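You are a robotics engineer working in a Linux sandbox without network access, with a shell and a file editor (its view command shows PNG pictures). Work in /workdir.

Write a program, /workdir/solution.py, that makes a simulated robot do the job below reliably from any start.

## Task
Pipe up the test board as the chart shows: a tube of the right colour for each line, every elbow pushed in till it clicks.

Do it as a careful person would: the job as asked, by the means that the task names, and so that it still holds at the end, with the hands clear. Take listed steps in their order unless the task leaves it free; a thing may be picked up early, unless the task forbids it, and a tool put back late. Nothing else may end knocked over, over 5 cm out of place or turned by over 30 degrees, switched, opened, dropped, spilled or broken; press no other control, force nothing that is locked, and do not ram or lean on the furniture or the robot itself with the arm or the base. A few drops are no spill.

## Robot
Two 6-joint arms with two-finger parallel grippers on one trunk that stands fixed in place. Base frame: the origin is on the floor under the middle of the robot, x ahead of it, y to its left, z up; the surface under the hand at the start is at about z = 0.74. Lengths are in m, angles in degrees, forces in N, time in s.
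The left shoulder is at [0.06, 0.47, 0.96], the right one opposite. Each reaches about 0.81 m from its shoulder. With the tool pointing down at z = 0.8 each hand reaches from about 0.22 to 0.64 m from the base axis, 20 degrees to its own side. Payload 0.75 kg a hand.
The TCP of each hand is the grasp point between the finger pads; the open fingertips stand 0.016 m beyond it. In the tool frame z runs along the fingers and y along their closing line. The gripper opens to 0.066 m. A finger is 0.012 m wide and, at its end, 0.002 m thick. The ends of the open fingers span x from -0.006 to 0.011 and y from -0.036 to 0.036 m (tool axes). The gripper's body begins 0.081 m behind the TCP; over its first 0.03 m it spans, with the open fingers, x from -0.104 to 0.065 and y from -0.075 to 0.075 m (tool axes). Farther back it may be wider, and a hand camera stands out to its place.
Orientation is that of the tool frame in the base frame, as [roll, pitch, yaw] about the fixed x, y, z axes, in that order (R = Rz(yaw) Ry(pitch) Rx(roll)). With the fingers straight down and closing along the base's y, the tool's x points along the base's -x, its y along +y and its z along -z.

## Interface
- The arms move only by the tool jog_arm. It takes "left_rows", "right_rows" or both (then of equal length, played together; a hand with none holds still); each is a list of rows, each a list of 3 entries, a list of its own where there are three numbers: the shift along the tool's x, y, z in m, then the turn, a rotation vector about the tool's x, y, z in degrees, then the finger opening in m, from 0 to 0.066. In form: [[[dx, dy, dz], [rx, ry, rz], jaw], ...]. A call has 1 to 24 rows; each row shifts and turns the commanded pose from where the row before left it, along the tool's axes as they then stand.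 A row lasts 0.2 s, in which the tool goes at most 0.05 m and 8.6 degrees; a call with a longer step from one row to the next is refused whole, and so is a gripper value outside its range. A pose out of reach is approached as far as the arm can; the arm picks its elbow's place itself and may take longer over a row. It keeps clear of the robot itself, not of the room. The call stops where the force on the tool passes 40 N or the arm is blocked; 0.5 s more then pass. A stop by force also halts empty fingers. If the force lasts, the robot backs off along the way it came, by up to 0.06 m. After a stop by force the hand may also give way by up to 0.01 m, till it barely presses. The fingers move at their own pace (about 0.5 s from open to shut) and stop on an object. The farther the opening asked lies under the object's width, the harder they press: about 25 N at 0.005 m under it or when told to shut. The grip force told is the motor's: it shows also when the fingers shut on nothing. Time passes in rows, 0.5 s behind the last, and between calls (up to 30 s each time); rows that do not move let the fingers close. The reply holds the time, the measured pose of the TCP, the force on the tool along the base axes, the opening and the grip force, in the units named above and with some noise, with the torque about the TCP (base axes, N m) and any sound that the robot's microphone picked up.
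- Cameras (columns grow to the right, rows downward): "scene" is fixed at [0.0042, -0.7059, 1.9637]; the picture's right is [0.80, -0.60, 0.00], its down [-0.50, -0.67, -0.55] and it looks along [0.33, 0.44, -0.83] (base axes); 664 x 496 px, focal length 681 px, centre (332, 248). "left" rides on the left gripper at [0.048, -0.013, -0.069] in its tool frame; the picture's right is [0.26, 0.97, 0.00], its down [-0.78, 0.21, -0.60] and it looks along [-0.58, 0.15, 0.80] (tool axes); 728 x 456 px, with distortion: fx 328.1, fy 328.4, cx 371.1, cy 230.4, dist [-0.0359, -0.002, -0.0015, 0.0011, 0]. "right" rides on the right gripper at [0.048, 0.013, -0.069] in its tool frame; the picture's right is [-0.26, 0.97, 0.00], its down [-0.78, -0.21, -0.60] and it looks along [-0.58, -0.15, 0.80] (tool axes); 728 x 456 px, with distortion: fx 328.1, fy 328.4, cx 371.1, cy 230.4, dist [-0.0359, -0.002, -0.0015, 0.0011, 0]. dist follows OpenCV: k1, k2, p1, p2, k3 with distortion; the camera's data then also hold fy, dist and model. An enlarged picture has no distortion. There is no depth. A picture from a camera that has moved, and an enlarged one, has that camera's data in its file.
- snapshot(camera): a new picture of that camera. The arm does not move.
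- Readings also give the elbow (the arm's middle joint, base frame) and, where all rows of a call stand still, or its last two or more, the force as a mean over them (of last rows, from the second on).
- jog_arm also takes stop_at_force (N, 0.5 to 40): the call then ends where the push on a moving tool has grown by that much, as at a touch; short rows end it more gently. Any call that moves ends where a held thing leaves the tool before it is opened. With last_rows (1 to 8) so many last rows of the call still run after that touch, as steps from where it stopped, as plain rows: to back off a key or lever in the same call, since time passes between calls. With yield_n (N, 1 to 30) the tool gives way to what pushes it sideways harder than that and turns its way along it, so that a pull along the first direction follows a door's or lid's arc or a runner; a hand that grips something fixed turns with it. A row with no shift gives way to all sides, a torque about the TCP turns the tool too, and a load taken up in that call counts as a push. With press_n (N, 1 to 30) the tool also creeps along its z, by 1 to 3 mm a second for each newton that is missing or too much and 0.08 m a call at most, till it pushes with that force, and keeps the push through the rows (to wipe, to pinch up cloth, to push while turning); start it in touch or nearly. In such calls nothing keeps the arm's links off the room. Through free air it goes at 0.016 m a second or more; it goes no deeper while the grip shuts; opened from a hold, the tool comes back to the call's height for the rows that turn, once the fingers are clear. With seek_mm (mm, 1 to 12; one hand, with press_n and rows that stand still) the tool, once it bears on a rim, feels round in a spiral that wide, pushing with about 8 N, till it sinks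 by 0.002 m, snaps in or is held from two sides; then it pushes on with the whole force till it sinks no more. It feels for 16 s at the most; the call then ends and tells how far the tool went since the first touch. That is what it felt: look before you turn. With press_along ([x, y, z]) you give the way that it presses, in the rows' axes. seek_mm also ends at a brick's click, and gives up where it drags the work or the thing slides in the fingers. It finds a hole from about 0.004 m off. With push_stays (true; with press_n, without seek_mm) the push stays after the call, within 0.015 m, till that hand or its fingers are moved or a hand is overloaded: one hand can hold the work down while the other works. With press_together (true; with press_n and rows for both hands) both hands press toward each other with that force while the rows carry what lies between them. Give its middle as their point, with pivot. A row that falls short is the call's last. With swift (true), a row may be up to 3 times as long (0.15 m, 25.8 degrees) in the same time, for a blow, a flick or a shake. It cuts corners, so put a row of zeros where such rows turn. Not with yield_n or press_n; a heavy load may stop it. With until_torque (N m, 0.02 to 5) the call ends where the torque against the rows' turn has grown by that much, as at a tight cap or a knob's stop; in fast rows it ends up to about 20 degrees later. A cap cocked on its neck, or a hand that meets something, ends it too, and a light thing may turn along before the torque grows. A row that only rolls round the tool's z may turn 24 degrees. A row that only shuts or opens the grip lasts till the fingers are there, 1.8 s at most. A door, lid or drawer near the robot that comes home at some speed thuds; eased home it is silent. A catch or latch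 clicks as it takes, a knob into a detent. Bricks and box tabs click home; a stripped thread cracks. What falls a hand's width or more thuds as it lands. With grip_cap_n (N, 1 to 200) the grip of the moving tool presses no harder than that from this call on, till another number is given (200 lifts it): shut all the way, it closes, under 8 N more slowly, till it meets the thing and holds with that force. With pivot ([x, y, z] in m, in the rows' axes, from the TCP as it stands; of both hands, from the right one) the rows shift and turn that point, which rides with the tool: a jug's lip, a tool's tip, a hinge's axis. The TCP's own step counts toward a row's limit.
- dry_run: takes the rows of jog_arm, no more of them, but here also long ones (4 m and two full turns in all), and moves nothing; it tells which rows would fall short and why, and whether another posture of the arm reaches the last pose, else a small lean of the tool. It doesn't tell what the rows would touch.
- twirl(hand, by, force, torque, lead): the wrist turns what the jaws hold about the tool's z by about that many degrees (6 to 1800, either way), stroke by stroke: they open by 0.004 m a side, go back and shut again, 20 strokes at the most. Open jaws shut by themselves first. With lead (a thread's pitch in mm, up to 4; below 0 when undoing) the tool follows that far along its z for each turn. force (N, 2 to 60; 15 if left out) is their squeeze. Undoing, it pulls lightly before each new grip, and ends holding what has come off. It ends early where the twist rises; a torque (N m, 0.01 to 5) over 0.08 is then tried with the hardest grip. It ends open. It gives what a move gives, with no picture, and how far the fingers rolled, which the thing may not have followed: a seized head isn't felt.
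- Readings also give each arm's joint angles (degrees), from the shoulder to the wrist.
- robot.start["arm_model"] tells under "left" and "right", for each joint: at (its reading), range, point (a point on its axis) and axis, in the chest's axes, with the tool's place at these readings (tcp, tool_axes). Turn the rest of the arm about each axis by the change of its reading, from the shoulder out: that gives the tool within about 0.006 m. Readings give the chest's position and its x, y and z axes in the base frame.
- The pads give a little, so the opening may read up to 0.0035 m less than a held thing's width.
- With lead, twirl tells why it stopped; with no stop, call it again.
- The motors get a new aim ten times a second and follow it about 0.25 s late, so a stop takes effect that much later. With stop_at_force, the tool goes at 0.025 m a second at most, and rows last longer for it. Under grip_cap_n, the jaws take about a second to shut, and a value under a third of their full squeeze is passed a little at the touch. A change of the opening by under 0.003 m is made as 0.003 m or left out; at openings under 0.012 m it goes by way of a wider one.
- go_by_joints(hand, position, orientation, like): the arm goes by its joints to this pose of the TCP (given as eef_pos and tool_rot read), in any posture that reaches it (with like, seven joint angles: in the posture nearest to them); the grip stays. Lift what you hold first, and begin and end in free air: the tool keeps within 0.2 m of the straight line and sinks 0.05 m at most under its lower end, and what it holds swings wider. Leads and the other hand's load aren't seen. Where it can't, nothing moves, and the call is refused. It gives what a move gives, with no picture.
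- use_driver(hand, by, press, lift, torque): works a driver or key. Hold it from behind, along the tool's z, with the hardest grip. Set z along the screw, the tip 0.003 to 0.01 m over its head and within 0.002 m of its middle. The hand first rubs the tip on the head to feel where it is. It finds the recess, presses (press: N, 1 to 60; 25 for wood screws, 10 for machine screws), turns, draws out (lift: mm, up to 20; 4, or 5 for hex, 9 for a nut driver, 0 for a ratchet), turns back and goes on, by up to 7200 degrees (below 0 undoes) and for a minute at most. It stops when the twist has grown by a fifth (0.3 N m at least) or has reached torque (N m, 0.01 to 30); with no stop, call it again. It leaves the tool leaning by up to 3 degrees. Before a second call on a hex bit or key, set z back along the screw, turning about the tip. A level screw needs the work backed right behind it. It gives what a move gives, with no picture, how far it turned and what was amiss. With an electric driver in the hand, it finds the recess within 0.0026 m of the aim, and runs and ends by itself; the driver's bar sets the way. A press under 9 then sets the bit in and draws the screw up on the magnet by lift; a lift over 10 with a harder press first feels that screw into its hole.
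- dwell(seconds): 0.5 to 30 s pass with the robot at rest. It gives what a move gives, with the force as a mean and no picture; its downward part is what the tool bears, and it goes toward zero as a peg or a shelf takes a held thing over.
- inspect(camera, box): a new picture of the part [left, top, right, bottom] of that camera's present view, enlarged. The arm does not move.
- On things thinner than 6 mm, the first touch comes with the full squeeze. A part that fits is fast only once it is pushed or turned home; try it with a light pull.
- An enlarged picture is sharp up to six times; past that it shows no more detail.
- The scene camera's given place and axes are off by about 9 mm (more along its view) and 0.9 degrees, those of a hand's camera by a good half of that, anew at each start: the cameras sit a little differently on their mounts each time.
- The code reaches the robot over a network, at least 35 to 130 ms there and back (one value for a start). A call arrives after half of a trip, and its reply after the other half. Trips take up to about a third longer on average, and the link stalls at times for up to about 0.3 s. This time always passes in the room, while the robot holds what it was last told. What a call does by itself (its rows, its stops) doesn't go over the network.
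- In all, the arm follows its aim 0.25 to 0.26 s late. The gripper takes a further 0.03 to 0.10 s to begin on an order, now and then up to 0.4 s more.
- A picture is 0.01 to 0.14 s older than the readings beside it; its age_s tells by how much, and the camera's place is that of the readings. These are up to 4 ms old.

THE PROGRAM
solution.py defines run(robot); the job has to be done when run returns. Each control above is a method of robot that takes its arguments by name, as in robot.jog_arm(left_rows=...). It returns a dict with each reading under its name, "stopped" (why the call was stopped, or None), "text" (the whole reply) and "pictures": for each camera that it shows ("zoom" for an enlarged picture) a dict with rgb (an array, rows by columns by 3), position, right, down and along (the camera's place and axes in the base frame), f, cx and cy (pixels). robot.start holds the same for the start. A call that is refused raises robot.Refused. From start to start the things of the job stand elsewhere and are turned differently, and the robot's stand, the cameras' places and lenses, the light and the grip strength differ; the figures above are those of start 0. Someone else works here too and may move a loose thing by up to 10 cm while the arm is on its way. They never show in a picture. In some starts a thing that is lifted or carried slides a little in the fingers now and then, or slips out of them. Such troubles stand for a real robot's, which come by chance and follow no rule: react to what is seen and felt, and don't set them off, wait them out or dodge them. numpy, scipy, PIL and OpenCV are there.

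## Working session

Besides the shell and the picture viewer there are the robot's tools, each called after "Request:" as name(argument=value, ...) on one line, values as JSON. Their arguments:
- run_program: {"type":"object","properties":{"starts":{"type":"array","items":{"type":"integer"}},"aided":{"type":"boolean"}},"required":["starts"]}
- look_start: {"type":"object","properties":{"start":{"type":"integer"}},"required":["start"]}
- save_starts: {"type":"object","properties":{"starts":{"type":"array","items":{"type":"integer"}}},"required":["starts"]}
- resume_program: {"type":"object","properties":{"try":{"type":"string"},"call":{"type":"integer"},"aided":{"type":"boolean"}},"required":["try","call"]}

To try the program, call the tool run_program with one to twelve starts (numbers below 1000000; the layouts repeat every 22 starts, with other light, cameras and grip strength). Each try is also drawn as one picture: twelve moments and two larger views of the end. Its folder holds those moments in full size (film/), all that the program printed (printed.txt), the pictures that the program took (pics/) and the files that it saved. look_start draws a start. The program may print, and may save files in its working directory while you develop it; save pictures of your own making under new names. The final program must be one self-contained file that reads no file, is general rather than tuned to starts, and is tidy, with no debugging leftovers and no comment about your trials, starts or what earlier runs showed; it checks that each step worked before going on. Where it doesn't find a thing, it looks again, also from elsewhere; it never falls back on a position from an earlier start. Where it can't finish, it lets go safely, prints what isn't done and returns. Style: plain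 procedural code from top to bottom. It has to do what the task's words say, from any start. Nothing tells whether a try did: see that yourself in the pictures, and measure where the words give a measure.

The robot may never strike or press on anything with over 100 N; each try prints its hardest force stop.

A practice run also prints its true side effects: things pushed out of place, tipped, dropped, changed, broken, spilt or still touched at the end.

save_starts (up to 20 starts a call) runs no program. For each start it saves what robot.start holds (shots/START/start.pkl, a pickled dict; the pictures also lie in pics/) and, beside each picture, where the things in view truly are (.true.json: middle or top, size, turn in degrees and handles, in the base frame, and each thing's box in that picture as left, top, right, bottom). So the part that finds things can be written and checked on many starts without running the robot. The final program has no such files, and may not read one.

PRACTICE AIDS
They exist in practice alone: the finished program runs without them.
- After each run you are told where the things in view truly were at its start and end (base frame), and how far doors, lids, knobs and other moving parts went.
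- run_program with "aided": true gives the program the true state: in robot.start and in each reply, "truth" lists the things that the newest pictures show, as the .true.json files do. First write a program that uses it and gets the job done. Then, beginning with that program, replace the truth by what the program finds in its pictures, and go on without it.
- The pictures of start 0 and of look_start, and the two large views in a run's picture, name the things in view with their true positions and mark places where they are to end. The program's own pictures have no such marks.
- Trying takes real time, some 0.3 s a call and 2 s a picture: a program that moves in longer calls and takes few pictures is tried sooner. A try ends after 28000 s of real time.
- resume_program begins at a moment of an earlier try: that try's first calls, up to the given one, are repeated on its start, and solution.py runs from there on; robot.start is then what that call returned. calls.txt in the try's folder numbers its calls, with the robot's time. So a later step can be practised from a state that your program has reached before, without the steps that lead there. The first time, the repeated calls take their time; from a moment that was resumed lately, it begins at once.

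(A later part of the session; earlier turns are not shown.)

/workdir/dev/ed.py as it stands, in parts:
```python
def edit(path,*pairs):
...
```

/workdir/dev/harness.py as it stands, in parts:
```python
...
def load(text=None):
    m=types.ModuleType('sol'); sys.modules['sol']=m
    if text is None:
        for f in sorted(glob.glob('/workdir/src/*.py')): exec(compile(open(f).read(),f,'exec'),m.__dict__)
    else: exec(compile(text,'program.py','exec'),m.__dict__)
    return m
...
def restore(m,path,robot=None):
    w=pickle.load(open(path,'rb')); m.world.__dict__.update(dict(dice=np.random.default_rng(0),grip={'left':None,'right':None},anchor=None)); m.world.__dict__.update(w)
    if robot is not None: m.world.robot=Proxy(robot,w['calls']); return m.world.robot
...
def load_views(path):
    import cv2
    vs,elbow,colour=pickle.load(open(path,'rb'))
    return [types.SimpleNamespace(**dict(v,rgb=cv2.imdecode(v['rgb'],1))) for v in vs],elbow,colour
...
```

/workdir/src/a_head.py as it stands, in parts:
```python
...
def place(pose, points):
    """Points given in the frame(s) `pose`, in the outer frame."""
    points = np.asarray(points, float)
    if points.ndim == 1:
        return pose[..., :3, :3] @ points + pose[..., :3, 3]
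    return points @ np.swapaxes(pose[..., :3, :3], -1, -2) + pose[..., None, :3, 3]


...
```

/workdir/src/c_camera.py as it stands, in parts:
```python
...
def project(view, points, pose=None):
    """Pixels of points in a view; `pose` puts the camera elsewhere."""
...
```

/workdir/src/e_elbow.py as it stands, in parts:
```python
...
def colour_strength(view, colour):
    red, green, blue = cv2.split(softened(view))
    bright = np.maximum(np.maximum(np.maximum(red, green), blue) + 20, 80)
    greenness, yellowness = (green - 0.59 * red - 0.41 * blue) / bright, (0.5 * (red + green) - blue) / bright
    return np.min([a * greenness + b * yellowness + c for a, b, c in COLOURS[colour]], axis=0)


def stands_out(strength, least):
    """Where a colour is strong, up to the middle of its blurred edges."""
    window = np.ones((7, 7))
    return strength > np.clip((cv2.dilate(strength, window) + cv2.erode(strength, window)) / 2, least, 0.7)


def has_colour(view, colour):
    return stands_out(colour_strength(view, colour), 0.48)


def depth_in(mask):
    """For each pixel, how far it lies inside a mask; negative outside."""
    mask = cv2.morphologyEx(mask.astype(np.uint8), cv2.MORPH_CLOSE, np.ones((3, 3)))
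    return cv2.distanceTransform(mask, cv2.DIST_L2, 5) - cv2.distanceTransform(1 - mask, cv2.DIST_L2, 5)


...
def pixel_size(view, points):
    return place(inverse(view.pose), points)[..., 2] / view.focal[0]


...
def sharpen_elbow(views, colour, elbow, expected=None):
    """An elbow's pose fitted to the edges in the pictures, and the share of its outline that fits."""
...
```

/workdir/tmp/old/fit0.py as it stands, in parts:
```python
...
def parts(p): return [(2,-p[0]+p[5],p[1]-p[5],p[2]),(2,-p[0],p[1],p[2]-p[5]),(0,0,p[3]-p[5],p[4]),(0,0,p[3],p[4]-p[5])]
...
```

```bash
cd /workdir; cat src/i_insert.py src/y_note.py src/z_main.py
```

```text
# ---------------------------------------------------------------- pushing an elbow home

STIFFNESS = np.array([240, 240, 240, 90, 90, 30])  # of the joints, in N m per radian
SEATED = 0.0134  # how far the stem goes in
BEARINGS = np.arange(0, 360, 5) * DEG
LEANS = np.array([30, 35, 40]) * DEG
FLAT = np.array([1.0, 1.0, 0.0])


def mouth(port):
    return place(world.board, PORTS[port])


def seatings(hand, port, elbow):
    """Tool poses that seat an elbow, held as given, in a port, one for each bearing of its arm; and their costs."""
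    seats = frame(turn(2, BEARINGS) @ turn(0, np.pi), mouth(port) + (STEM_TIP[2] - SEATED) * UP)
    poses = seats @ inverse(elbow)
    q, costs = posture_cost(hand, poses)
    middles, radii = arm_balls(hand, q, 0.026)
    gaps = room_distance(middles) - radii
    costs = 3 * (costs + posture_cost(hand, shifted(poses, 0.05 * UP))[1]) + 300 * np.maximum(0, 0.012 - gaps[:, FINGER_BALLS:].min(axis=1))
    for other in set(world.line.ports) - {port}:
        source = mouth(other) + (STEM_TIP[2] - SEATED) * UP
        chord = source - place(seats, OUTLET)
        if other in world.filled:
            costs += 100 * np.maximum(0, length(chord + 0.05 * UP) - SPAN + 0.01)
        costs += 4 * np.maximum(0, -np.sum(unit(chord) * seats[:, :3, 0], axis=1) - 0.3)
    tube = place(seats, np.linspace([0.01, 0, 0], [0.07, 0, 0], 13))
    for other in PORTS:
        if other != port:
            near = np.exp(-(length((tube - mouth(other))[..., :2]) / 0.015) ** 2) * np.linspace(1, 0.3, 13)
            costs = costs + (1 if other in world.filled else 2) * near.max(axis=1)
    return poses, np.where(gaps.min(axis=1) > -0.002, costs, np.inf)


def seating_cost(hand, port, elbow):
    """How hard it is to seat an elbow, held as given, going by the better of the bearings."""
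    return np.minimum(np.sort(seatings(hand, port, elbow)[1])[:8], 10).mean()


def stretch():
    """Draw the tube straight between the hands, to take out the bends that it has kept."""
    draw = world.dice
    middles, rot = draw.uniform([0.33, -0.06, 0.92], [0.5, 0.06, 1.15], (20000, 3)), Rotation.random(20000, random_state=draw).as_matrix()
    poses, costs = {}, 0
    for hand, way in zip(HANDS, (0, np.pi)):
        awry = draw.normal(0, 0.3, (20000, 3)) * [0, 1, 1]
        end = frame(rot @ turn(2, way), middles) @ frame(turn(0, draw.uniform(-np.pi, np.pi, 20000)), (0.0015 - TAUT / 2, 0, 0))
        poses[hand] = end @ frame(Rotation.from_rotvec(awry).as_matrix()) @ inverse(frame(origin=OUTLET)) @ inverse(world.grip[hand].elbow)
        costs = costs + 2 * length(awry) ** 2
    world.span = TAUT
    try:
        go_to_first(best_postures(poses, costs), "straighten the tube", stride=0.025)
    finally:
        world.span = SPAN


def over_port(hand, port):
    """Bring the elbow over a port, with the other hand's camera on it; returns the bearing of its arm."""
    poses, costs = seatings(hand, port, world.grip[hand].elbow)

    def choices():
        for n in np.argsort(costs + restlessness(len(costs)))[:30]:
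            if np.isfinite(costs[n]):
                q = solve_joints(hand, shifted(poses[n], (SEATED + 0.04) * UP))[0]
                points = np.vstack([place(forward(hand, q) @ world.grip[hand].elbow, CORE[2:6]), mouth(port) + 0.006 * AROUND * FLAT])
                views = view_postures(OTHER[hand], points[:8], 0.21, [camera_at(hand, q)[:3, 3]], 35, {hand: q})
                for _, goals in itertools.islice(views, 1):
                    yield n, goals
    return BEARINGS[go_to_first(choices(), "port " + port, stride=0.03)]


def aligned_on(view, port):
    """A view, shifted so that the port's ring is exactly where the board's plan has it."""
    if view is not None:
        rings = find_rings(view, frame(origin=mouth(port)), 0.016, 0.016, 0, 0.0004)
        note("ring", view.hand, rings[length(rings) < 0.004] * 1000)
        for ring in rings[length(rings) < 0.004][:1]:
            view.pose = shifted(view.pose, -ring)
    return view


def stem_tip(hand, port):
    """Where the tip of the held elbow's stem is, from a port's mouth."""
    return place(held_elbow(hand), STEM_TIP) - mouth(port)


def upright(hand, port, offset):
    """The tool pose that holds the elbow upright with the stem's tip at `offset` from a port's mouth."""
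    elbow = frame(turn(2, world.bearing) @ turn(0, np.pi), mouth(port) + offset + STEM_TIP[2] * UP)
    return elbow @ inverse(world.grip[hand].elbow)


def press(hand, port, offset, force):
    """Bring the stem's tip to `offset` and lean on it with a force; True if that made it click."""
    q, further = (solve_joints(hand, upright(hand, port, offset + way * unit(force)))[0] for way in (0, 0.002))
    tips = place(forward(hand, q + np.vstack([np.zeros(6), 1e-5 * np.eye(6)])) @ world.grip[hand].elbow, STEM_TIP)
    lean = (tips[1:] - tips[0]) @ force / 1e-5 / STIFFNESS
    lead = STICTION * np.clip((further - joints(hand)) / (0.15 * DEG), -1, 1) * np.any(force)
    send({hand: (q - world.offset[hand] + sag(hand, q) + lead + lean)[None]}, stride=0.004, rest=1)
    note("press", offset * 1000, force, "tip", stem_tip(hand, port) * 1000, world.reply[hand + "_ft_force"])
    check_grips()
    return "snap" in str(world.reply.get("heard"))


def feel_for_bore(hand, port, spot, stray):
    """Set the stem down at a spot on a port's rim and slide it to and fro till it sinks in."""
    for height in (0.007, 0.003, 0.002, 0.002, 0.002):
        glide(hand, upright(hand, port, spot + height * UP), stride=0.006)
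        if height < 0.005 and length((stem_tip(hand, port) - spot)[:2]) < 0.0015:
            break
    note("above", spot * 1000, stem_tip(hand, port) * 1000)
    press(hand, port, stem_tip(hand, port) * FLAT, -3 * UP)
    for sweep in range(6):
        tip = stem_tip(hand, port)
        if tip[2] < -0.0022:
            return length(tip[:2]) < 0.0045
        if sweep == 5 or tip[2] > 0.002 and sweep > 1:
            return False
        through = world.dice.normal(0, stray * (sweep > 0), 3) * FLAT
        way = unit(through - tip * FLAT) * (length(tip[:2]) > 0.0015 or sweep > 0)
        press(hand, port, through + 0.001 * way + min(tip[2], 0) * UP, 1.5 * way - 4.5 * UP)


def push_home(hand, port):
    """Push straight down with a growing force till the elbow clicks."""
    over = stem_tip(hand, port) * FLAT
    for force in (6, 10, 13, 16, 20, 24, 28):
        clicked = press(hand, port, over + stem_tip(hand, port)[2] * UP, -force * UP)
        if clicked or force >= 10 and stem_tip(hand, port)[2] > -0.004:
            break
    press(hand, port, stem_tip(hand, port), np.zeros(3))
    return clicked


def insert(hand, port):
    """Put the held elbow's stem into a port and push it home."""
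    world.bearing = over_port(hand, port)
    see_held(hand, views_of_held(hand))
    for attempt in range(7):
        if attempt % 3 == 0:
            glide(hand, upright(hand, port, 0.014 * UP), stride=0.01)
            see_held(hand, [aligned_on(close_up(side, mouth(port) + 0.018 * UP, 0.04), port) for side in HANDS])
        spot = 0.006 * (attempt % 3 > 0) * turn(2, attempt * 100 * DEG)[:, 0]
        if feel_for_bore(hand, port, spot, 0.001 + 0.0002 * attempt) and push_home(hand, port):
            return
        glide(hand, upright(hand, port, stem_tip(hand, port) * FLAT + 0.008 * UP), stride=0.006)
    glide(hand, shifted(tool(hand), 0.04 * UP), stride=0.02)
    raise Setback(f"the elbow did not click into port {port}")


def leave(hand, port):
    """Let go of a seated elbow and rise from it."""
    set_jaw(hand, 0.026)
    world.grip[hand] = None
    world.filled.add(port)
    glide(hand, shifted(tool(hand), 0.05 * UP), stride=0.02)


def note(*words, views=None, elbow=None, image=None):
    import draw, pickle
    robot = world.robot
    if not hasattr(robot, "say"):
        return print(*words)
    robot.say(*[np.round(w, 4) if isinstance(w, (float, np.floating, np.ndarray)) else w for w in words])
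    if views:
        cv2.imwrite(f"n{robot.n:04d}_{words[0]}.jpg", np.hstack([draw.overlay(v, elbow) for v in views]))
        pickle.dump(([dict(vars(v), rgb=cv2.imencode(".jpg", v.rgb, [1, 97, cv2.IMWRITE_JPEG_SAMPLING_FACTOR, 0x111111])[1]) for v in views], elbow, world.colour),
                    open(f"v{robot.n:04d}_{words[0]}.pkl", "wb"))
    if image is not None:
        cv2.imwrite(f"n{robot.n:04d}_{words[0]}.jpg", image)


def checkpoint():
    import harness, sys
    robot = world.robot
    if hasattr(robot, "say"):
        robot.say("== step", {h: g and g.kind for h, g in world.grip.items()}, "anchor" * (world.anchor is not None), len(world.filled))
        harness.save(sys.modules["sol"], f"cp{robot.n:04d}.pkl")
        robot.steps += 1
        if robot.stop():
            raise SystemError("dev stop")


# ---------------------------------------------------------------- the job

def park(hand):
    travel(hand, tool_pose([0.33, -0.42 * SIDE[hand], 1.02], 10 * DEG, 0, 0))


def make_room(hand):
    """Draw a hand back to its own side, turning it as little as may be."""
    if -SIDE[hand] * tool(hand)[1, 3] < 0.25:
        spots = world.dice.uniform([0.25, 0.25, 0.95], [0.45, 0.4, 1.15], (300, 3)) * [1, -SIDE[hand], 1]
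        poses = forward(hand, reach_with_wrist(hand, spots, joints(hand)[3:] * world.dice.uniform(0.6, 1, (300, 3))))
        go_to_first(best_postures({hand: poses}, np.zeros(300)), "make room")


def body_options(hand, port):
    """Grasps on an elbow's body and their costs; those with which the hand can seat it in a port are the cheapest."""
    grasps = body_grasps(np.append(LEANS, np.array([-25, 20, 55, 70, 90, 110]) * DEG))
    costs = np.array([seating_cost(hand, port, inverse(grasp)) for grasp in grasps[:len(LEANS)]])
    return grasps, np.append(np.minimum(costs - costs.min(), 2), [2.5] * (len(grasps) - len(LEANS)))


def reach_cost(hand, port):
    return min(seating_cost(hand, port, inverse(grasp)) for grasp in body_grasps(LEANS))


def can_seat(hand, port):
    """Whether a hand holds the elbow so that it can well be seated in a port."""
    grip = world.grip[hand]
    return grip.kind == "body" and seating_cost(hand, port, grip.elbow) < reach_cost(hand, port) + 2


def take_short_end(picker, inserter, port):
    taker, middle = OTHER[picker], present(picker)
    if taker == inserter and world.mishaps < 3:
        take_free_end(taker, "body", *body_options(inserter, port), middle, 0.06)
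    else:
        take_free_end(taker, "stem", *stem_grasps(), middle, 0.06)
    let_go(picker)
    world.hanging = -0.22 * UP


def take_other_end(taker):
    """Let the tube hang straight down from the other hand, and take its lower elbow by the stem."""
    holder, grip = OTHER[taker], world.grip[OTHER[taker]]
    poses = frame(Rotation.random(4000, random_state=world.dice).as_matrix())
    poses = shifted(poses, meeting_points(4000) - place(poses, grip.outlet))
    costs = 2 * (poses @ grip.elbow)[:, 2, 0] + 2 * np.maximum(0, poses[:, 2, 2] + 0.3) + restlessness(4000)
    world.hanging = world.hanging * UP
    make_room(taker)
    go_to_first(best_postures({holder: poses}, costs), "let the tube hang", stride=0.025)
    take_free_end(taker, "stem", *stem_grasps(), outlet(holder, joints(holder)) - 0.19 * UP, 0.085)


def next_tube(lines):
    """The hand, tube, grasp and line to go on with: a tube that lies on top and is easy to take."""
    options = []
    for hand in HANDS:
        tubes = world.tubes[hand]
        for tube in tubes:
            wanted = [line for line in lines if line.colour == tube.colour]
            if wanted:
                grasp = tube_grasp(hand, tube, tubes)
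                cost = grasp.cost + 4 * burden(tube, tubes) + max(0, -tube.score - 5) + 0.5 * lines.index(wanted[0])
                options.append((cost, hand, tube, grasp, wanted[0]))
    return min(options, key=lambda option: option[0])[1:]


def fetch_tube():
    """Choose the next tube and its line, and pick it up."""
    for hand in HANDS:
        if hand in world.unsure:
            survey(hand)
            world.unsure.discard(hand)
    hand, tube, grasp, line = next_tube(world.lines)
    if hand != world.last_survey:
        world.unsure.add(hand)
        return
    world.line, world.colour, world.last_survey, world.stretched = line, line.colour, None, False
    line.inserter = min(HANDS, key=lambda side: sum(reach_cost(side, port) for port in line.ports))
    line.ports.sort(key=lambda port: length(mouth(port)[:2] - [0.35, 0]))
    note("next", hand, line, grasp.cost, burden(tube, world.tubes[hand]))
    park(OTHER[hand])
    pick(hand, tube, grasp)
    world.tubes[hand] = [other for other in world.tubes[hand] if other is not tube]


def seat(line):
    """Seat the elbow that the inserter holds in the line's next port."""
    port = next(port for port in line.ports if port not in world.filled)
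    insert(line.inserter, port)
    leave(line.inserter, port)
    if world.filled.issuperset(line.ports):
        world.lines.remove(line)
        world.anchor = None
    else:
        world.anchor = mouth(port) + (STEM_TIP[2] - SEATED) * UP


def next_step():
    """Do what comes next, going by what the hands hold."""
    check_grips()
    holders = [hand for hand in HANDS if world.grip[hand]]
    if not holders:
        return fetch_tube()
    line = world.line
    inserter, helper = line.inserter, OTHER[line.inserter]
    port = next(port for port in line.ports if port not in world.filled)
    if world.grip[holders[0]].kind == "tube":
        take_short_end(holders[0], inserter, port)
    elif holders == [helper]:
        take_over(inserter, "body", *body_options(inserter, port))
    elif len(holders) == 2:
        if not world.stretched:
            world.stretched = True
            stretch()
        if can_seat(inserter, port) and world.mishaps % 4 < 3:
            seat(line)
        else:
            let_go(inserter)
    elif can_seat(inserter, port):
        seat(line) if world.anchor is not None else take_other_end(helper)
    elif world.grip[inserter].kind == "body" and (world.anchor is not None or world.mishaps < 2):
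        take_over(helper, "stem", *stem_grasps())
    else:
        take_other_end(helper)


def begin(robot):
    start = robot.start
    world.robot = robot
    world.shoulder = {hand: np.round(start["chest position"], 3) + start["arm_model"][hand]["point"][1] for hand in HANDS}
    world.offset = {hand: np.zeros(6) for hand in HANDS}
    world.mount = {hand: nominal_mount(hand) for hand in HANDS}
    world.calibration = np.zeros(28)
    world.board = frame(turn(2, -np.pi / 2), [0.46, -0.03, TABLE_Z + PORT_HEIGHT])
    world.chart = chart_pose(np.array([0, 0.17, 0])), (-0.36, -0.17, -0.3), (0.36, 0.15, 0)
    world.read = {}
    world.dice = np.random.default_rng(0)
    world.grip = {hand: None for hand in HANDS}
    world.tubes = {hand: [] for hand in HANDS}
    world.anchor, world.span, world.filled, world.mishaps = None, SPAN, set(), 0
    world.unsure, world.last_survey = set(HANDS), None
    take_readings(start)
    world.command = dict(world.read)
    world.jaw = {hand: JAW_OPEN for hand in HANDS}
    world.camera_bias = {hand: start["pictures"][hand]["position"] - (tool(hand) @ world.mount[hand])[:3, 3]
                         for hand in HANDS}
    world.lens = {hand: make_view(hand, start["pictures"][hand]) for hand in HANDS}


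def work():
    while world.lines:
        checkpoint()
        try:
            next_step()
            world.mishaps = 0
        except Setback as setback:
            note("SETBACK", setback)
            world.mishaps += 1
            if world.mishaps > 5 or world.anchor is not None and not any(world.grip.values()):
                raise


def run(robot):
    begin(robot)
    calibrate()
    world.lines = read_chart()
    work()
```

```bash
cd /workdir; cat dev/harness.py dev/full.sh dev/multi.sh dev/sum.py dev/ed.py dev/py; cat dev/kins.py | head -60
```

```text
"""Dev helpers: load the parts into one module, log calls, keep checkpoints."""
import glob, pickle, sys, time, types, traceback, os, copy
import numpy as np
np.set_printoptions(precision=4,suppress=True,linewidth=200)
def source(): return ''.join(open(f).read() for f in sorted(glob.glob('/workdir/src/*.py')))
def load(text=None):
    m=types.ModuleType('sol'); sys.modules['sol']=m
    if text is None:
        for f in sorted(glob.glob('/workdir/src/*.py')): exec(compile(open(f).read(),f,'exec'),m.__dict__)
    else: exec(compile(text,'program.py','exec'),m.__dict__)
    return m
class Proxy:
    def __init__(s,robot,base=0):
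        s.robot=robot; s.start=robot.start; s.Refused=robot.Refused; s.n=base; s.f=open('log.txt','w',buffering=1); s.last=None; s.t=0; s.trace=(); s.stop=lambda:False; s.rec=open('rec.pkl','wb'); s.steps=0
    def say(s,*a): print(f'[{s.n} {s.t:.0f}s]',*a,file=s.f)
    def __getattr__(s,name):
        def call(**kw):
            r=getattr(s.robot,name)(**kw); s.n+=1; s.last=r; s.t=r.get('t',s.t)
            extra={k:v for k,v in r.items() if k not in('text','pictures','truth','t','taken') and v is not None and not k.startswith(('left_','right_','chest')) and 'allow a turn' not in k and 'times; it has' not in k and 'stops so far' not in k}
            if extra: s.say('   reply:',extra)
            if name=='jog_arm':
                m=sys.modules['sol']; pickle.dump(dict(n=s.n,kw=kw,r={k:v for k,v in r.items() if k not in('pictures','truth','text')},cmd=dict(m.world.command)),s.rec); s.rec.flush()
            if s.trace and name not in('snapshot','inspect'):
                m=sys.modules['sol']
                for h in s.trace: s.say('  ',name,h,'pos',np.array(r[h+'_eef_pos']),'cmd',m.forward(h,m.world.command[h])[:3,3],'F',r[h+'_ft_force'],'M',r[h+'_moment'],'op',r[h+'_opening'],r[h+'_grasp_force'])
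            return r
        return call
def save(m,name):
    w={k:v for k,v in m.world.__dict__.items() if k!='robot'}; w['calls']=m.world.robot.n
    pickle.dump(w,open(name,'wb'))
def restore(m,path,robot=None):
    w=pickle.load(open(path,'rb')); m.world.__dict__.update(dict(dice=np.random.default_rng(0),grip={'left':None,'right':None},anchor=None)); m.world.__dict__.update(w)
    if robot is not None: m.world.robot=Proxy(robot,w['calls']); return m.world.robot
def drive(robot,cp=None,stop=None,after=None):
    """Run the parts from the start or from a checkpoint; the program text is kept in the try's folder."""
    open('program.py','w').write(source()); m=load(); t0=time.time()
    P=restore(m,cp,robot) if cp else Proxy(robot)
    if stop: P.stop=lambda:stop(m.world,P)
    try:
        if cp: m.take_readings(robot.start); (after or (lambda m:m.work()))(m)
        else: m.run(P)
    except Exception as e:
        P.say(traceback.format_exc()); print('ended by',repr(e)[:200])
    save(m,'end.pkl'); print('filled',len(m.world.filled),'mishaps',m.world.mishaps,'calls',P.n,'real',round(time.time()-t0))
def load_views(path):
    import cv2
    vs,elbow,colour=pickle.load(open(path,'rb'))
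    return [types.SimpleNamespace(**dict(v,rgb=cv2.imdecode(v['rgb'],1))) for v in vs],elbow,colour
def auto(robot):
    """the newest checkpoint that goes with the moment resumed"""
    import re
    s=robot.start; best=None
    for d in sorted(glob.glob('/workdir/runs/*_start'+os.getcwd().split('_start')[-1].split('_')[0]))[::-1]:
        for f in glob.glob(d+'/cp*.pkl'):
            w=pickle.load(open(f,'rb'))
            gap=sum(np.abs(np.array(w['reply'][h+'_eef_pos'])-s[h+'_eef_pos']).sum() for h in('left','right'))+0.001*abs(w['reply']['t']-s['t'])
            if best is None or gap<best[0]-1e-9: best=gap,f
        if best and best[0]<0.003: break
    print('from',best); return best[1]
#!/bin/bash
cat > /workdir/solution.py <<EOT
import sys; sys.path.insert(0,'/workdir/dev')
from harness import *
def run(robot):
    drive(robot,stop=lambda w,P:${1:-False})
EOT
#!/bin/bash
# multi.sh: solution.py that goes on from the checkpoint whose state matches robot.start (see harness.auto)
cat > /workdir/solution.py <<EOT
import sys; sys.path.insert(0,'/workdir/dev')
from harness import *
def run(robot):
    drive(robot,auto(robot),stop=lambda w,P:${1:-False})
EOT
"""sum.py RUN...: short account of tries"""
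import sys,re,glob,os
for pat in sys.argv[1:]:
  for d in sorted(glob.glob(f'/workdir/runs/{pat}*'),key=lambda d:(d.split('/')[-1][:3],int(d.split('start')[-1]))):
    out=[]; presses=above=0; n0=0
    for l in open(d+'/log.txt'):
        m=re.match(r'\[(\d+) \d+s\] +(\S+) ?(.*)',l)
        if not m:
            if re.match(r'\S*(Error|Setback|error)',l): out.append('\n  !!'+l.strip()[:100])
            continue
        n,k,r=m.groups()
        if k=='next': out.append(f'\n  {n} '+r.split()[0][0]+':'+re.search(r"colour='(\w+)'",r)[1]+re.search(r"ports=(\[.*?\])",r)[1].replace("'",'').replace(' ','')+re.search(r"inserter='(\w)",r)[1])
        elif k=='tubes': out.append('{'+re.sub(r'([a-z])[a-z]+',r'\1',r).replace(':','')+'}')
        elif k=='==':
            g=re.findall(r": '?(\w)",r); out.append(f'|{n}'+''.join(g).replace('N','-')+('a' if 'anchor' in r else ''))
        elif k=='hanging': out.append('h'+f'{float(r.split()[1]):.2f}'[1:])
        elif k=='last': out.append('l'+f'{float(r.split()[0]):.2f}'[1:]) if float(r.split()[0])<0.6 else 0
        elif k=='above': above+=1
        elif k=='press': presses+=1
        elif k=='reply:' and 'stops so far' not in r[:20]:
            if 'snap' in r: out.append(f'SNAP({above}/{presses})'); above=presses=0
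            elif not(out and 'reach' in out[-1] and 'reach' in r): out.append(f'<{n} {r[:50]}>')
        elif k=='SETBACK': out.append(f'<<{n} {r[:60]}>>'); above=presses=0
        elif k.isupper(): out.append(f'<{n} {k} {r[:60]}>')
    text=d.split('/')[-1]+' '+' '.join(out)
    if os.environ.get('Q'):  # only the troubles
        text=d.split('/')[-1]+' '+' '.join(re.sub(r'\s+',' ',o) for o in out if re.match(r'\s*(<|!!|\d+ [lr]:)',o) or re.match(r'SNAP\([2-9]',o))
    print(text)
def edit(path,*pairs):
    path='/workdir/src/'+path if '/' not in path else path
    s=open(path).read()
    for a,b in pairs:
        if isinstance(a,tuple):
            i=s.index(a[0]); j=s.index(a[1],i+1) if a[1] else len(s); s=s[:i]+b+s[j:]
        else:
            assert s.count(a)==1,(path,a,s.count(a))
            s=s.replace(a,b)
    open(path,'w').write(s)
#!/bin/bash
rm -f /workdir/tmp/a.png; ulimit -v 2500000; OMP_NUM_THREADS=1 OPENBLAS_NUM_THREADS=1 PYTHONPATH=/workdir/dev:/workdir:$PYTHONPATH timeout ${T:-300} python3 -u "$@" 2>&1
import kin,collections,diag,sys
seen=set(); count=collections.Counter()
def hook(m,key,e):
    if (key) not in seen: seen.add((key)); diag.hook(m,key,e)
for layout in eval(sys.argv[1]): kin.one(layout,layout+int(sys.argv[2]),count,hook)
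for k,v in count.most_common(): print(v,k)
```

```bash
cd /workdir; Q=1 python3 dev/sum.py 034 | cut -c1-220 | head -120
```

```text
034_start0  121 l:red[A,UP]r  274 r:yellow[AUX,C]r  435 r:green[B,DOWN]r <495 {'left hand out of reach, approached as far as the> <<496 a pose was out of reach>> <<551 the fingers missed the elbow>>  639 l:blue[2,P]r  77
034_start1  102 r:green[DOWN,B]l  236 r:yellow[AUX,C]r  415 l:blue[P,2]l  !!ValueError: The truth value of an array with more than one element is ambiguous. Use a.any() or a.al
034_start2  154 l:red[A,UP]r SNAP(3/19)  294 r:yellow[AUX,C]r  470 l:yellow[OUT,X]r <<530 no way was found to look at the elbow>>  631 r:blue[2,P]l <<740 no way to take the elbow was found>> <<744 no way to take the elbo
034_start3  105 r:yellow[AUX,C]r  258 l:red[A,UP]r <<269 the fingers missed the tube>>  286 l:red[A,UP]r <<323 no way to take the elbow was found>> <<329 the right arm finds no free way>> <<333 no way to take the elbow w
034_start4  121 l:red[A,UP]r  297 r:yellow[AUX,C]r  458 l:yellow[OUT,X]r <<547 the right arm finds no free way>> <<552 the right arm finds no free way>> <<557 the right arm finds no free way>> <<561 no way to take the el
034_start5  119 l:red[A,UP]r <131 {'stopped': 'stopped in row 8 (left hand): the for> <<131 stopped in row 8 (left hand): the force on the tool passed i>>  170 l:blue[2,P]r <<268 the fingers missed the elbow>> <<281 the 
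034_start6  105 r:yellow[AUX,C]r <<239 the left arm finds no free way>> <249 {'left hand out of reach, approached as far as the> <<250 a pose was out of reach>>  335 r:green[B,DOWN]r  526 l:red[A,UP]r  709 l:blue[2,P]r <
034_start7  120 l:red[A,UP]r <194 {'left hand out of reach, approached as far as the> <<195 a pose was out of reach>> <<208 the left arm finds no free way>> SNAP(4/25)  327 r:yellow[AUX,C]r <<419 the fingers missed the e
034_start8  103 r:yellow[AUX,C]r <<143 the fingers missed the elbow>> <<281 the fingers missed the elbow>>  388 l:yellow[OUT,X]r <<502 the right arm finds no free way>> <<535 the right arm finds no free way>> <<570 the r
034_start13  119 l:red[A,UP]r  263 r:green[B,DOWN]r  440 r:yellow[AUX,C]r  587 l:blue[2,P]r  !!ValueError: The truth value of an array with more than one element is ambiguous. Use a.any() or a.al
```

```bash
cd /workdir; Q=1 python3 dev/sum.py 034 | sed 's/approached as far as the//g; s/the //g' | fold -w 240
```

```text
034_start0  121 l:red[A,UP]r  274 r:yellow[AUX,C]r  435 r:green[B,DOWN]r <495 {'left hand out of reach, > <<496 a pose was out of reach>> <<551 fingers missed elbow>>  639 l:blue[2,P]r  772 l:yellow[OUT,X]r <812 LOST > <<812 hanging elbow w
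as not found>> <<866 right arm finds no free way>>  988 r:blue[3,G]r  1154 l:blue[IN,1]r <1250 {'left hand out of reach, > <<1251 a pose was out of reach>> <<1268 right arm finds no free way>> <<1287 right arm finds no free way>> <<1303 rig
ht arm finds no free way>> <<1317 right arm finds no free way>> <<1331 right arm finds no free way>>  !!sol.Setback: right arm finds no free way
034_start1  102 r:green[DOWN,B]l  236 r:yellow[AUX,C]r  415 l:blue[P,2]l  !!ValueError: The truth value of an array with more than one element is ambiguous. Use a.any() or a.al
034_start2  154 l:red[A,UP]r SNAP(3/19)  294 r:yellow[AUX,C]r  470 l:yellow[OUT,X]r <<530 no way was found to look at elbow>>  631 r:blue[2,P]l <<740 no way to take elbow was found>> <<744 no way to take elbow was found>> <<748 no way to ta
ke elbow was found>> <<752 no way to take elbow was found>> <<757 no way to take elbow was found>> <<761 no way to take elbow was found>>  !!sol.Setback: no way to take elbow was found
034_start3  105 r:yellow[AUX,C]r  258 l:red[A,UP]r <<269 fingers missed tube>>  286 l:red[A,UP]r <<323 no way to take elbow was found>> <<329 right arm finds no free way>> <<333 no way to take elbow was found>> <<337 no way to take elbow wa
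s found>> <<341 no way to take elbow was found>> <<345 no way to take elbow was found>>  !!sol.Setback: no way to take elbow was found
034_start4  121 l:red[A,UP]r  297 r:yellow[AUX,C]r  458 l:yellow[OUT,X]r <<547 right arm finds no free way>> <<552 right arm finds no free way>> <<557 right arm finds no free way>> <<561 no way to take elbow was found>> <<566 right arm find
s no free way>> <<571 right arm finds no free way>>  !!sol.Setback: right arm finds no free way
034_start5  119 l:red[A,UP]r <131 {'stopped': 'stopped in row 8 (left hand): for> <<131 stopped in row 8 (left hand): force on tool passed i>>  170 l:blue[2,P]r <<268 fingers missed elbow>> <<281 left arm finds no free way>> <<316 fingers m
issed elbow>> <358 {'right hand out of reach, approached as far as th> <<359 a pose was out of reach>> <<359 no way was found to port 2>> <<359 no way was found to port 2>> <<359 no way was found to port 2>> <<359 no way was found to port 2
>> <<359 no way was found to port 2>>  !!sol.Setback: no way was found to port 2
034_start6  105 r:yellow[AUX,C]r <<239 left arm finds no free way>> <249 {'left hand out of reach, > <<250 a pose was out of reach>>  335 r:green[B,DOWN]r  526 l:red[A,UP]r  709 l:blue[2,P]r <844 {'stopped': 'stopped in row 5 (right hand): 
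fo> <<844 stopped in row 5 (right hand): force on tool passed >> <<844 tube slipped out of right hand>> <850 {'stopped': 'stopped in row 3 (left hand): hel> <<850 stopped in row 3 (left hand): held thing left tool; >> <<850 tube slipped out
 of left hand>>  866 r:blue[2,P]l <931 LOST > <<931 hanging elbow was not found>> <955 LOST > <<955 hanging elbow was not found>> <977 LOST > <<977 hanging elbow was not found>> <1035 {'stopped': 'stopped in row 3 (left hand): for> <<1035 s
topped in row 3 (left hand): force on tool passed i>> <1047 {'stopped': 'stopped in row 3 (left hand): for> <<1047 stopped in row 3 (left hand): force on tool passed i>> <1058 {'stopped': 'stopped in row 4 (left hand): for> <<1058 stopped i
n row 4 (left hand): force on tool passed i>> <<1058 no way was found to port 2>> <<1058 no way was found to port 2>> <<1058 no way was found to port 2>>  !!sol.Setback: no way was found to port 2
034_start7  120 l:red[A,UP]r <194 {'left hand out of reach, > <<195 a pose was out of reach>> <<208 left arm finds no free way>> SNAP(4/25)  327 r:yellow[AUX,C]r <<419 fingers missed elbow>>  512 r:blue[2,P]r  683 r:green[B,DOWN]r <724 LOST
 > <<724 hanging elbow was not found>> <<747 fingers missed elbow>> <781 LOST > <<781 hanging elbow was not found>> <807 LOST > <<807 hanging elbow was not found>> <<837 left arm finds no free way>> <<845 a pose is out of reach>> <943 {'sto
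pped': 'stopped in row 6 (right hand): fo> <<943 stopped in row 6 (right hand): force on tool passed >>  1018 l:blue[3,G]r  !!ValueError: The truth value of an array with more than one element is ambiguous. Use a.any() or a.al
034_start8  103 r:yellow[AUX,C]r <<143 fingers missed elbow>> <<281 fingers missed elbow>>  388 l:yellow[OUT,X]r <<502 right arm finds no free way>> <<535 right arm finds no free way>> <<570 right arm finds no free way>> <571 {'left hand ou
t of reach, > <<572 a pose was out of reach>> <<608 right arm finds no free way>> <<642 right arm finds no free way>>  !!sol.Setback: right arm finds no free way
034_start13  119 l:red[A,UP]r  263 r:green[B,DOWN]r  440 r:yellow[AUX,C]r  587 l:blue[2,P]r  !!ValueError: The truth value of an array with more than one element is ambiguous. Use a.any() or a.al
```

```bash
cd /workdir; cat dev/draw.py; cat > tmp/t.py <<'E'
import harness,cv2,numpy as np,glob
m=harness.load()
fs=sorted(glob.glob('runs/034_*/v*_LOST.pkl')); print(fs)
harness.restore(m,'runs/034_start7/end.pkl')
rows=[]
for f in ['runs/034_start7/v0724_LOST.pkl','runs/034_start7/v0781_LOST.pkl','runs/034_start0/v0812_LOST.pkl','runs/034_start6/v0931_LOST.pkl']:
    vs,e,c=harness.load_views(f); row=[]
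    for v in vs[:6]:
        p=m.project(v,e[:3,3]).astype(int); im=v.rgb[...,::-1].copy()
        mk=m.has_colour(v,c); cs,_=cv2.findContours(mk.astype(np.uint8),cv2.RETR_LIST,cv2.CHAIN_APPROX_NONE)
        M=np.float32([[1,0,150-p[0]],[0,1,130-p[1]]]); cv2.drawContours(im,cs,-1,(255,0,255),1)
        cv2.circle(im,p.tolist(),3,(255,255,255),1)
        row.append(cv2.warpAffine(im,M,(300,300)))
    rows.append(np.hstack(row))
cv2.imwrite('tmp/a.png',np.vstack(rows))
E
dev/py tmp/t.py
```

```text
import cv2,numpy as np,sys
def overlay(v,E,size=300,rad=0.03):
    m=sys.modules['sol']
    c=m.project(v,m.place(E,[0.004,0,0.009])); s=rad/m.pixel_size(v,E[:3,3]); 
    g=np.linspace(-s,s,size); px=np.stack(np.meshgrid(g,g),-1)+c
    im=cv2.remap(v.rgb,np.float32(px),None,cv2.INTER_LINEAR)[...,::-1].copy(); d=m.rays(v,px.reshape(-1,2))
    for ps,col in((m.PLASTIC,(255,0,255)),(m.STEEL,(255,255,0))):
        k=(m.ray_gaps(v,E,d,ps)<0).reshape(size,size).astype(np.uint8); cv2.drawContours(im,cv2.findContours(k,cv2.RETR_LIST,cv2.CHAIN_APPROX_NONE)[0],-1,col,1)
    return im
['runs/034_start0/v0812_LOST.pkl', 'runs/034_start6/v0931_LOST.pkl', 'runs/034_start6/v0955_LOST.pkl', 'runs/034_start6/v0977_LOST.pkl', 'runs/034_start7/v0724_LOST.pkl', 'runs/034_start7/v0781_LOST.pkl', 'runs/034_start7/v0807_LOST.pkl']
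```

View /workdir/tmp/a.png

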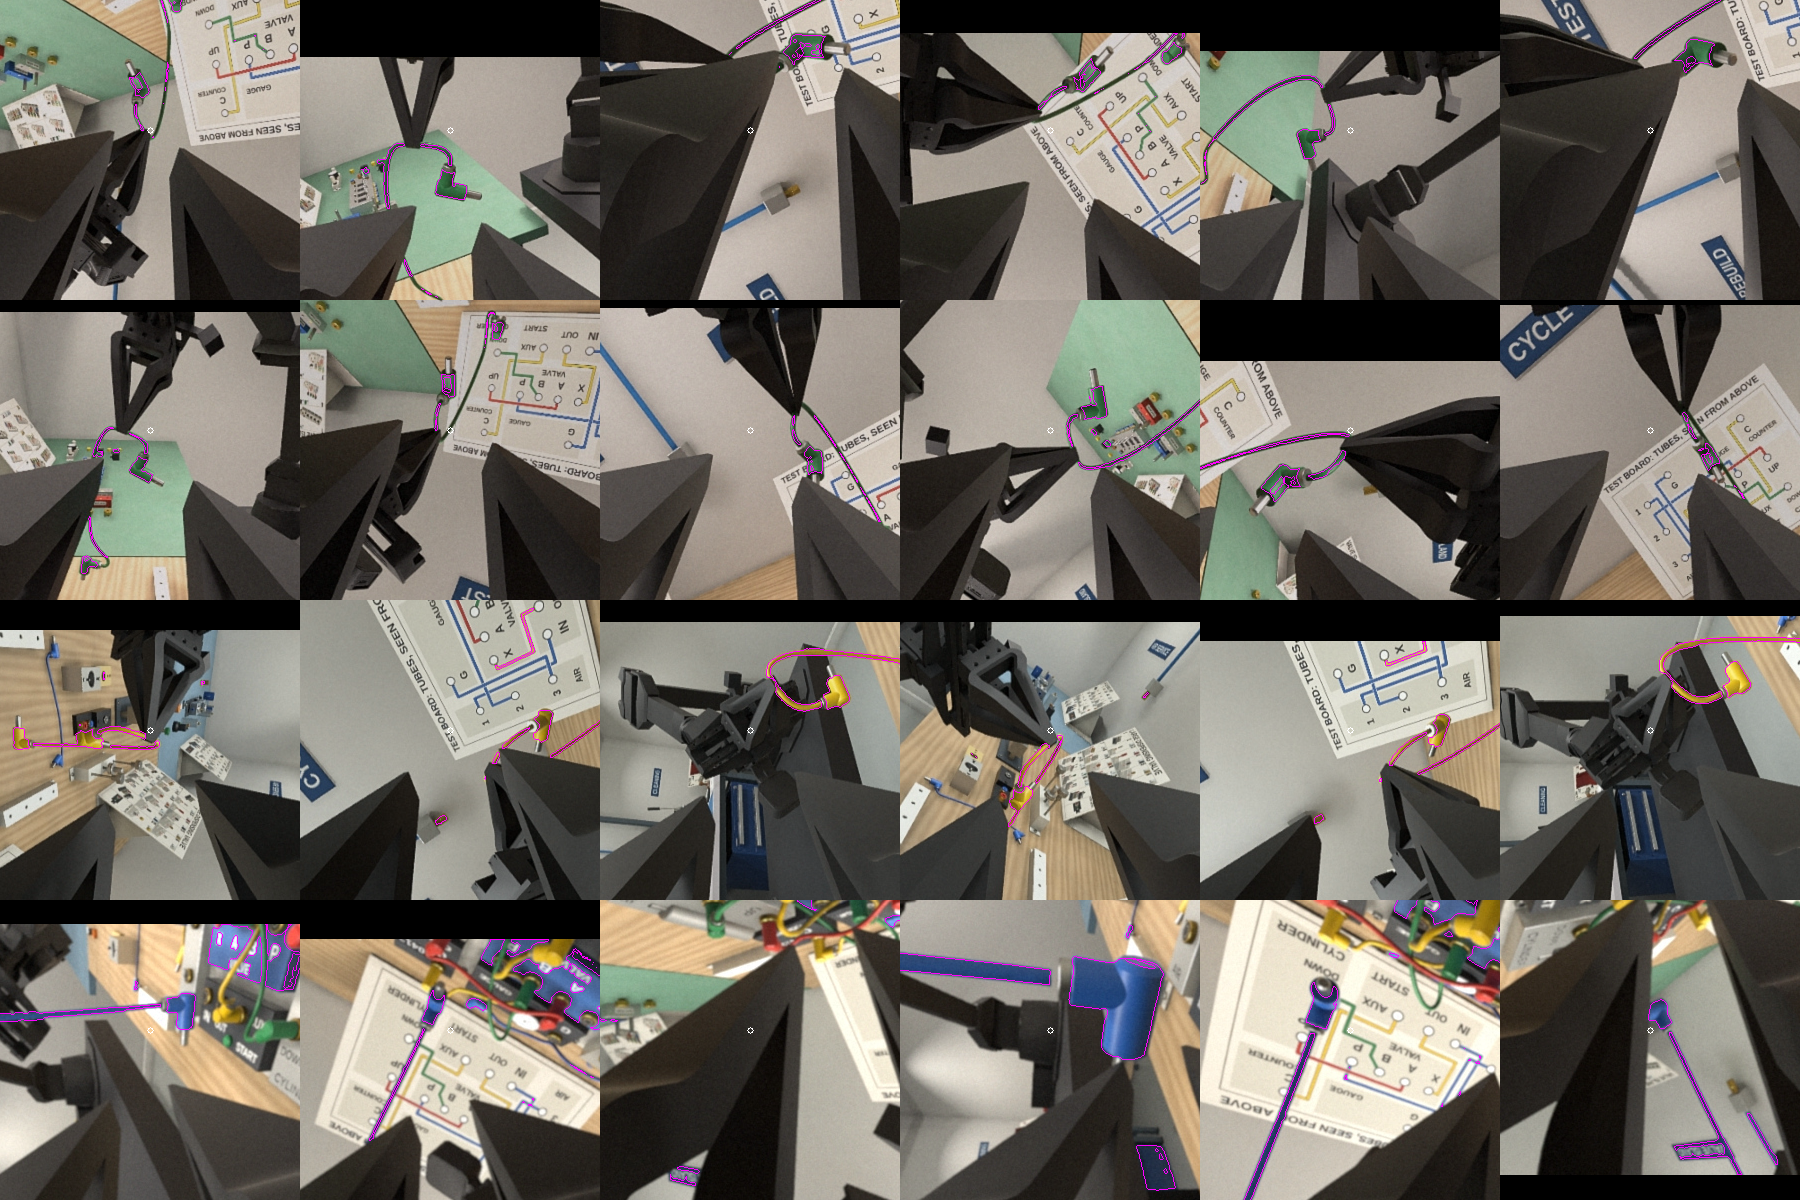

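```bash
cd /workdir; cat > tmp/t.py <<'E'
import harness,cv2,numpy as np,glob,pickle
m=harness.load()
harness.restore(m,'runs/034_start7/end.pkl')
fs=[f for f in sorted(glob.glob('runs/034_*/v*_hanging.pkl')) if pickle.load(open(f,'rb'))[2]=='green']; print(len(fs))
seen={}
for f in fs: seen.setdefault(f.split('/')[1],[]).append(f)
def new(v,c):
    s=m.colour_strength(v,c)
    s2=cv2.morphologyEx(s,cv2.MORPH_CLOSE,cv2.getStructuringElement(cv2.MORPH_ELLIPSE,(9,9)))
    return m.stands_out(np.where(s>0.25,s2,s),0.42)
rows=[]
for d,l in seen.items():
    vs,e,c=harness.load_views(l[0]); row=[]
    for v in vs[:3]:
        cc=m.project(v,m.place(e,[0.004,0,0.006])); s=0.025/m.pixel_size(v,e[:3,3]); g=np.linspace(-s,s,200); px=np.float32(np.stack(np.meshgrid(g,g),-1)+cc)
        im=cv2.remap(v.rgb,px,None,cv2.INTER_LINEAR)[...,::-1]
        st=cv2.remap(np.float32(m.colour_strength(v,c)),px,None,cv2.INTER_LINEAR)
        st=cv2.applyColorMap(np.uint8(np.clip(st*200,0,255)),cv2.COLORMAP_JET)
        a=cv2.remap(np.float32(m.has_colour(v,c)),px,None,cv2.INTER_NEAREST); b=cv2.remap(np.float32(new(v,c)),px,None,cv2.INTER_NEAREST)
        row+=[im,st,np.uint8(np.dstack([a,b,a])*255)]
    rows.append(np.hstack(row)); print(d,l[0])
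cv2.imwrite('tmp/a.png',np.vstack(rows))
E
dev/py tmp/t.py
```

```text
27
034_start0 runs/034_start0/v0463_hanging.pkl
034_start1 runs/034_start1/v0135_hanging.pkl
034_start13 runs/034_start13/v0288_hanging.pkl
034_start6 runs/034_start6/v0359_hanging.pkl
034_start7 runs/034_start7/v0720_hanging.pkl
```

View /workdir/tmp/a.png

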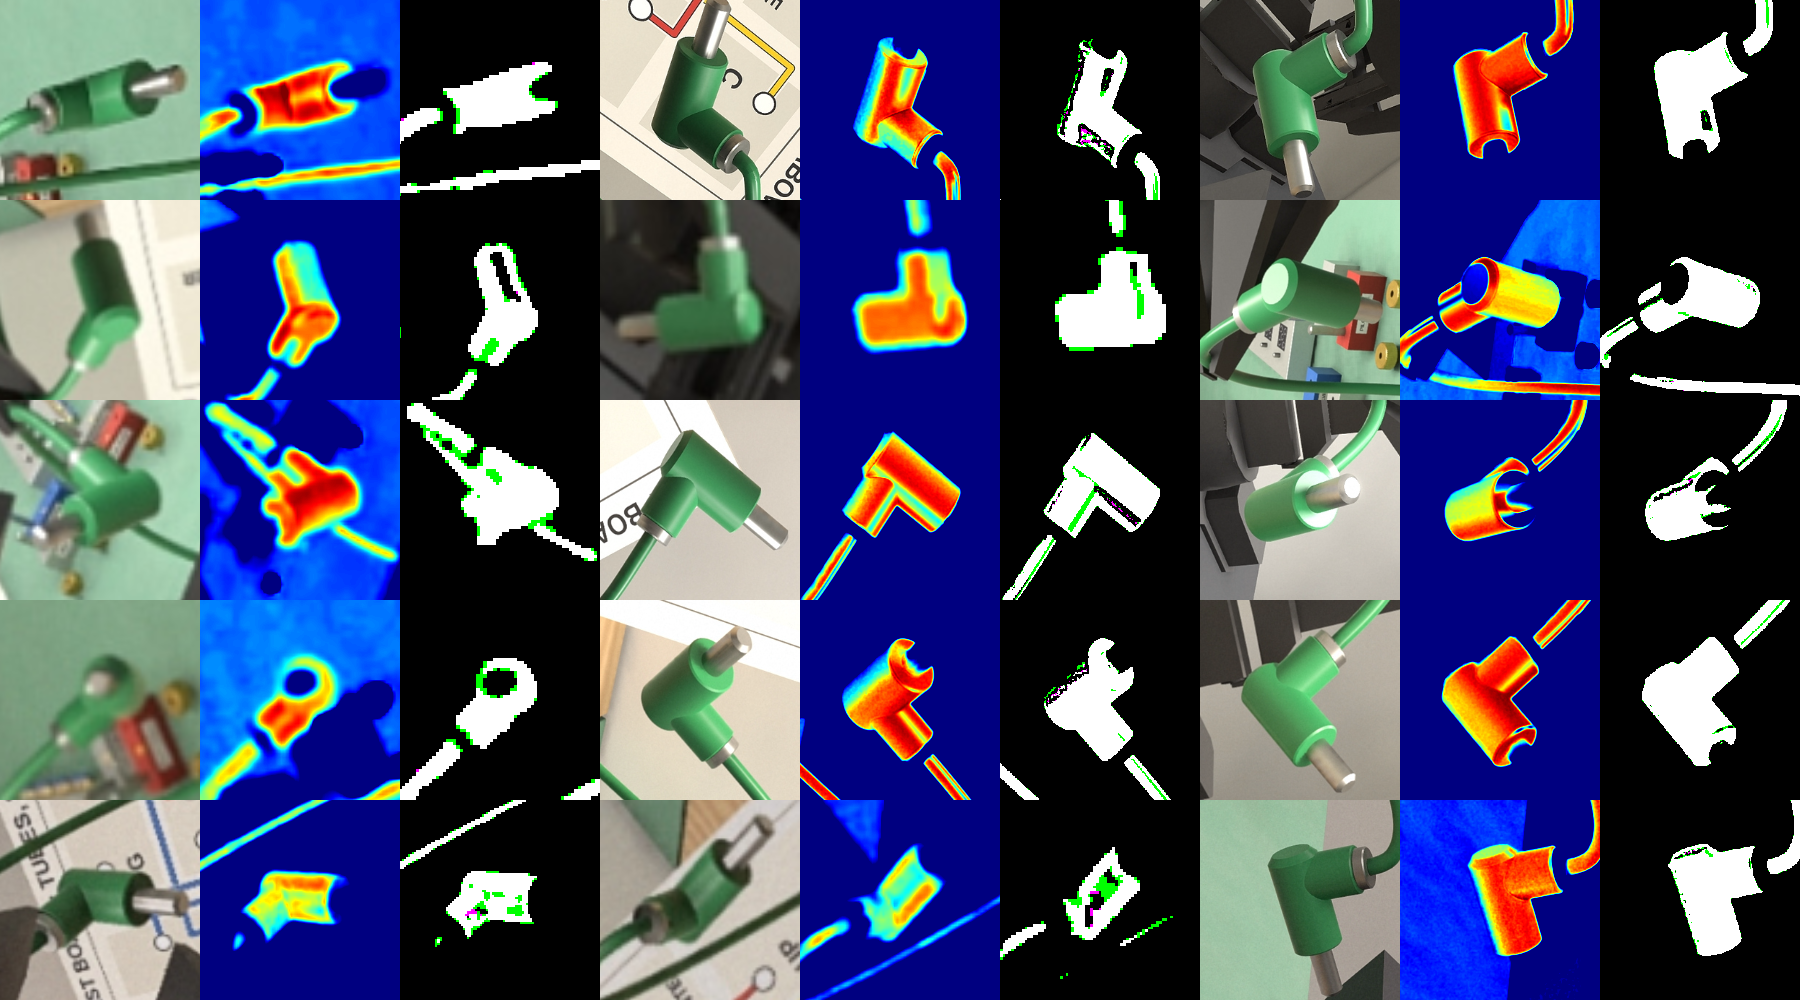

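```bash
cd /workdir; cat > tmp/e.py <<'E'
from ed import edit
edit('e_elbow.py',
('''    bright = np.maximum(np.maximum(np.maximum(red, green), blue) + 20, 80)
''','''    bright = np.maximum(np.maximum(np.maximum(red, green), blue) + 20, 50 if colour == "green" else 80)
'''),
(('def stands_out','def depth_in'),'''def stands_out(strength, least):
    """Where a colour is strong, up to the middle of its blurred edges."""
    low, high = cv2.erode(strength, np.ones((7, 7))), cv2.dilate(strength, np.ones((7, 7)))
    return (low > 0.7 * least) & (high > least) | (strength > np.clip((low + high) / 2, least, 0.7))


def has_colour(view, colour):
    """Where a picture has a colour, with the gleams and shades between such parts."""
    strength, size = colour_strength(view, colour), 2 * int(view.focal[0] / 90) + 1
    mask = stands_out(strength, 0.46)
    return mask | (cv2.morphologyEx(np.uint8(mask), cv2.MORPH_CLOSE, np.ones((size, size))) > 0) & (strength > 0.2)


'''))
E
cp -r src tmp/src_before; dev/py tmp/e.py; cat > tmp/t.py <<'E'
import harness,cv2,numpy as np,glob,pickle
m=harness.load(); old=harness.load(''.join(open(f).read() for f in sorted(glob.glob('tmp/src_before/*.py'))))
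fs=[f for f in sorted(glob.glob('runs/034_*/v*_hanging.pkl')) if pickle.load(open(f,'rb'))[2]=='green']; print(len(fs))
seen={}
for f in fs: seen.setdefault(f.split('/')[1],[]).append(f)
rows=[]
for d,l in seen.items():
    vs,e,c=harness.load_views(l[0]); row=[]
    for v in vs[:3]:
        cc=m.project(v,m.place(e,[0.004,0,0.006])); s=0.025/m.pixel_size(v,e[:3,3]); g=np.linspace(-s,s,200); px=np.float32(np.stack(np.meshgrid(g,g),-1)+cc)
        im=cv2.remap(v.rgb,px,None,cv2.INTER_LINEAR)[...,::-1]
        st=cv2.remap(np.float32(m.colour_strength(v,c)),px,None,cv2.INTER_LINEAR)
        st=cv2.applyColorMap(np.uint8(np.clip(st*200,0,255)),cv2.COLORMAP_JET)
        a=cv2.remap(np.float32(old.has_colour(v,c)),px,None,cv2.INTER_NEAREST); b=cv2.remap(np.float32(m.has_colour(v,c)),px,None,cv2.INTER_NEAREST)
        row+=[im,st,np.uint8(np.dstack([a,b,a])*255)]
    rows.append(np.hstack(row))
cv2.imwrite('tmp/a.png',np.vstack(rows))
res={}
for f in sorted(glob.glob('runs/034_*/v*_hanging.pkl'))[::3]+fs:
    vs,e,c=harness.load_views(f)
    res.setdefault(c,[]).append([k.sharpen_elbow(vs,c,e)[1] for k in(old,m)])
for c,r in res.items(): print(c,len(r),np.mean(r,0),np.percentile(r,15,axis=0))
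E
dev/py tmp/t.py
```

```text
27
red 9 [0.7211 0.7233] [0.5872 0.5863]
yellow 23 [0.6943 0.69  ] [0.6237 0.6218]
green 36 [0.5953 0.602 ] [0.4193 0.4219]
blue 20 [0.5827 0.58  ] [0.291  0.2803]
```

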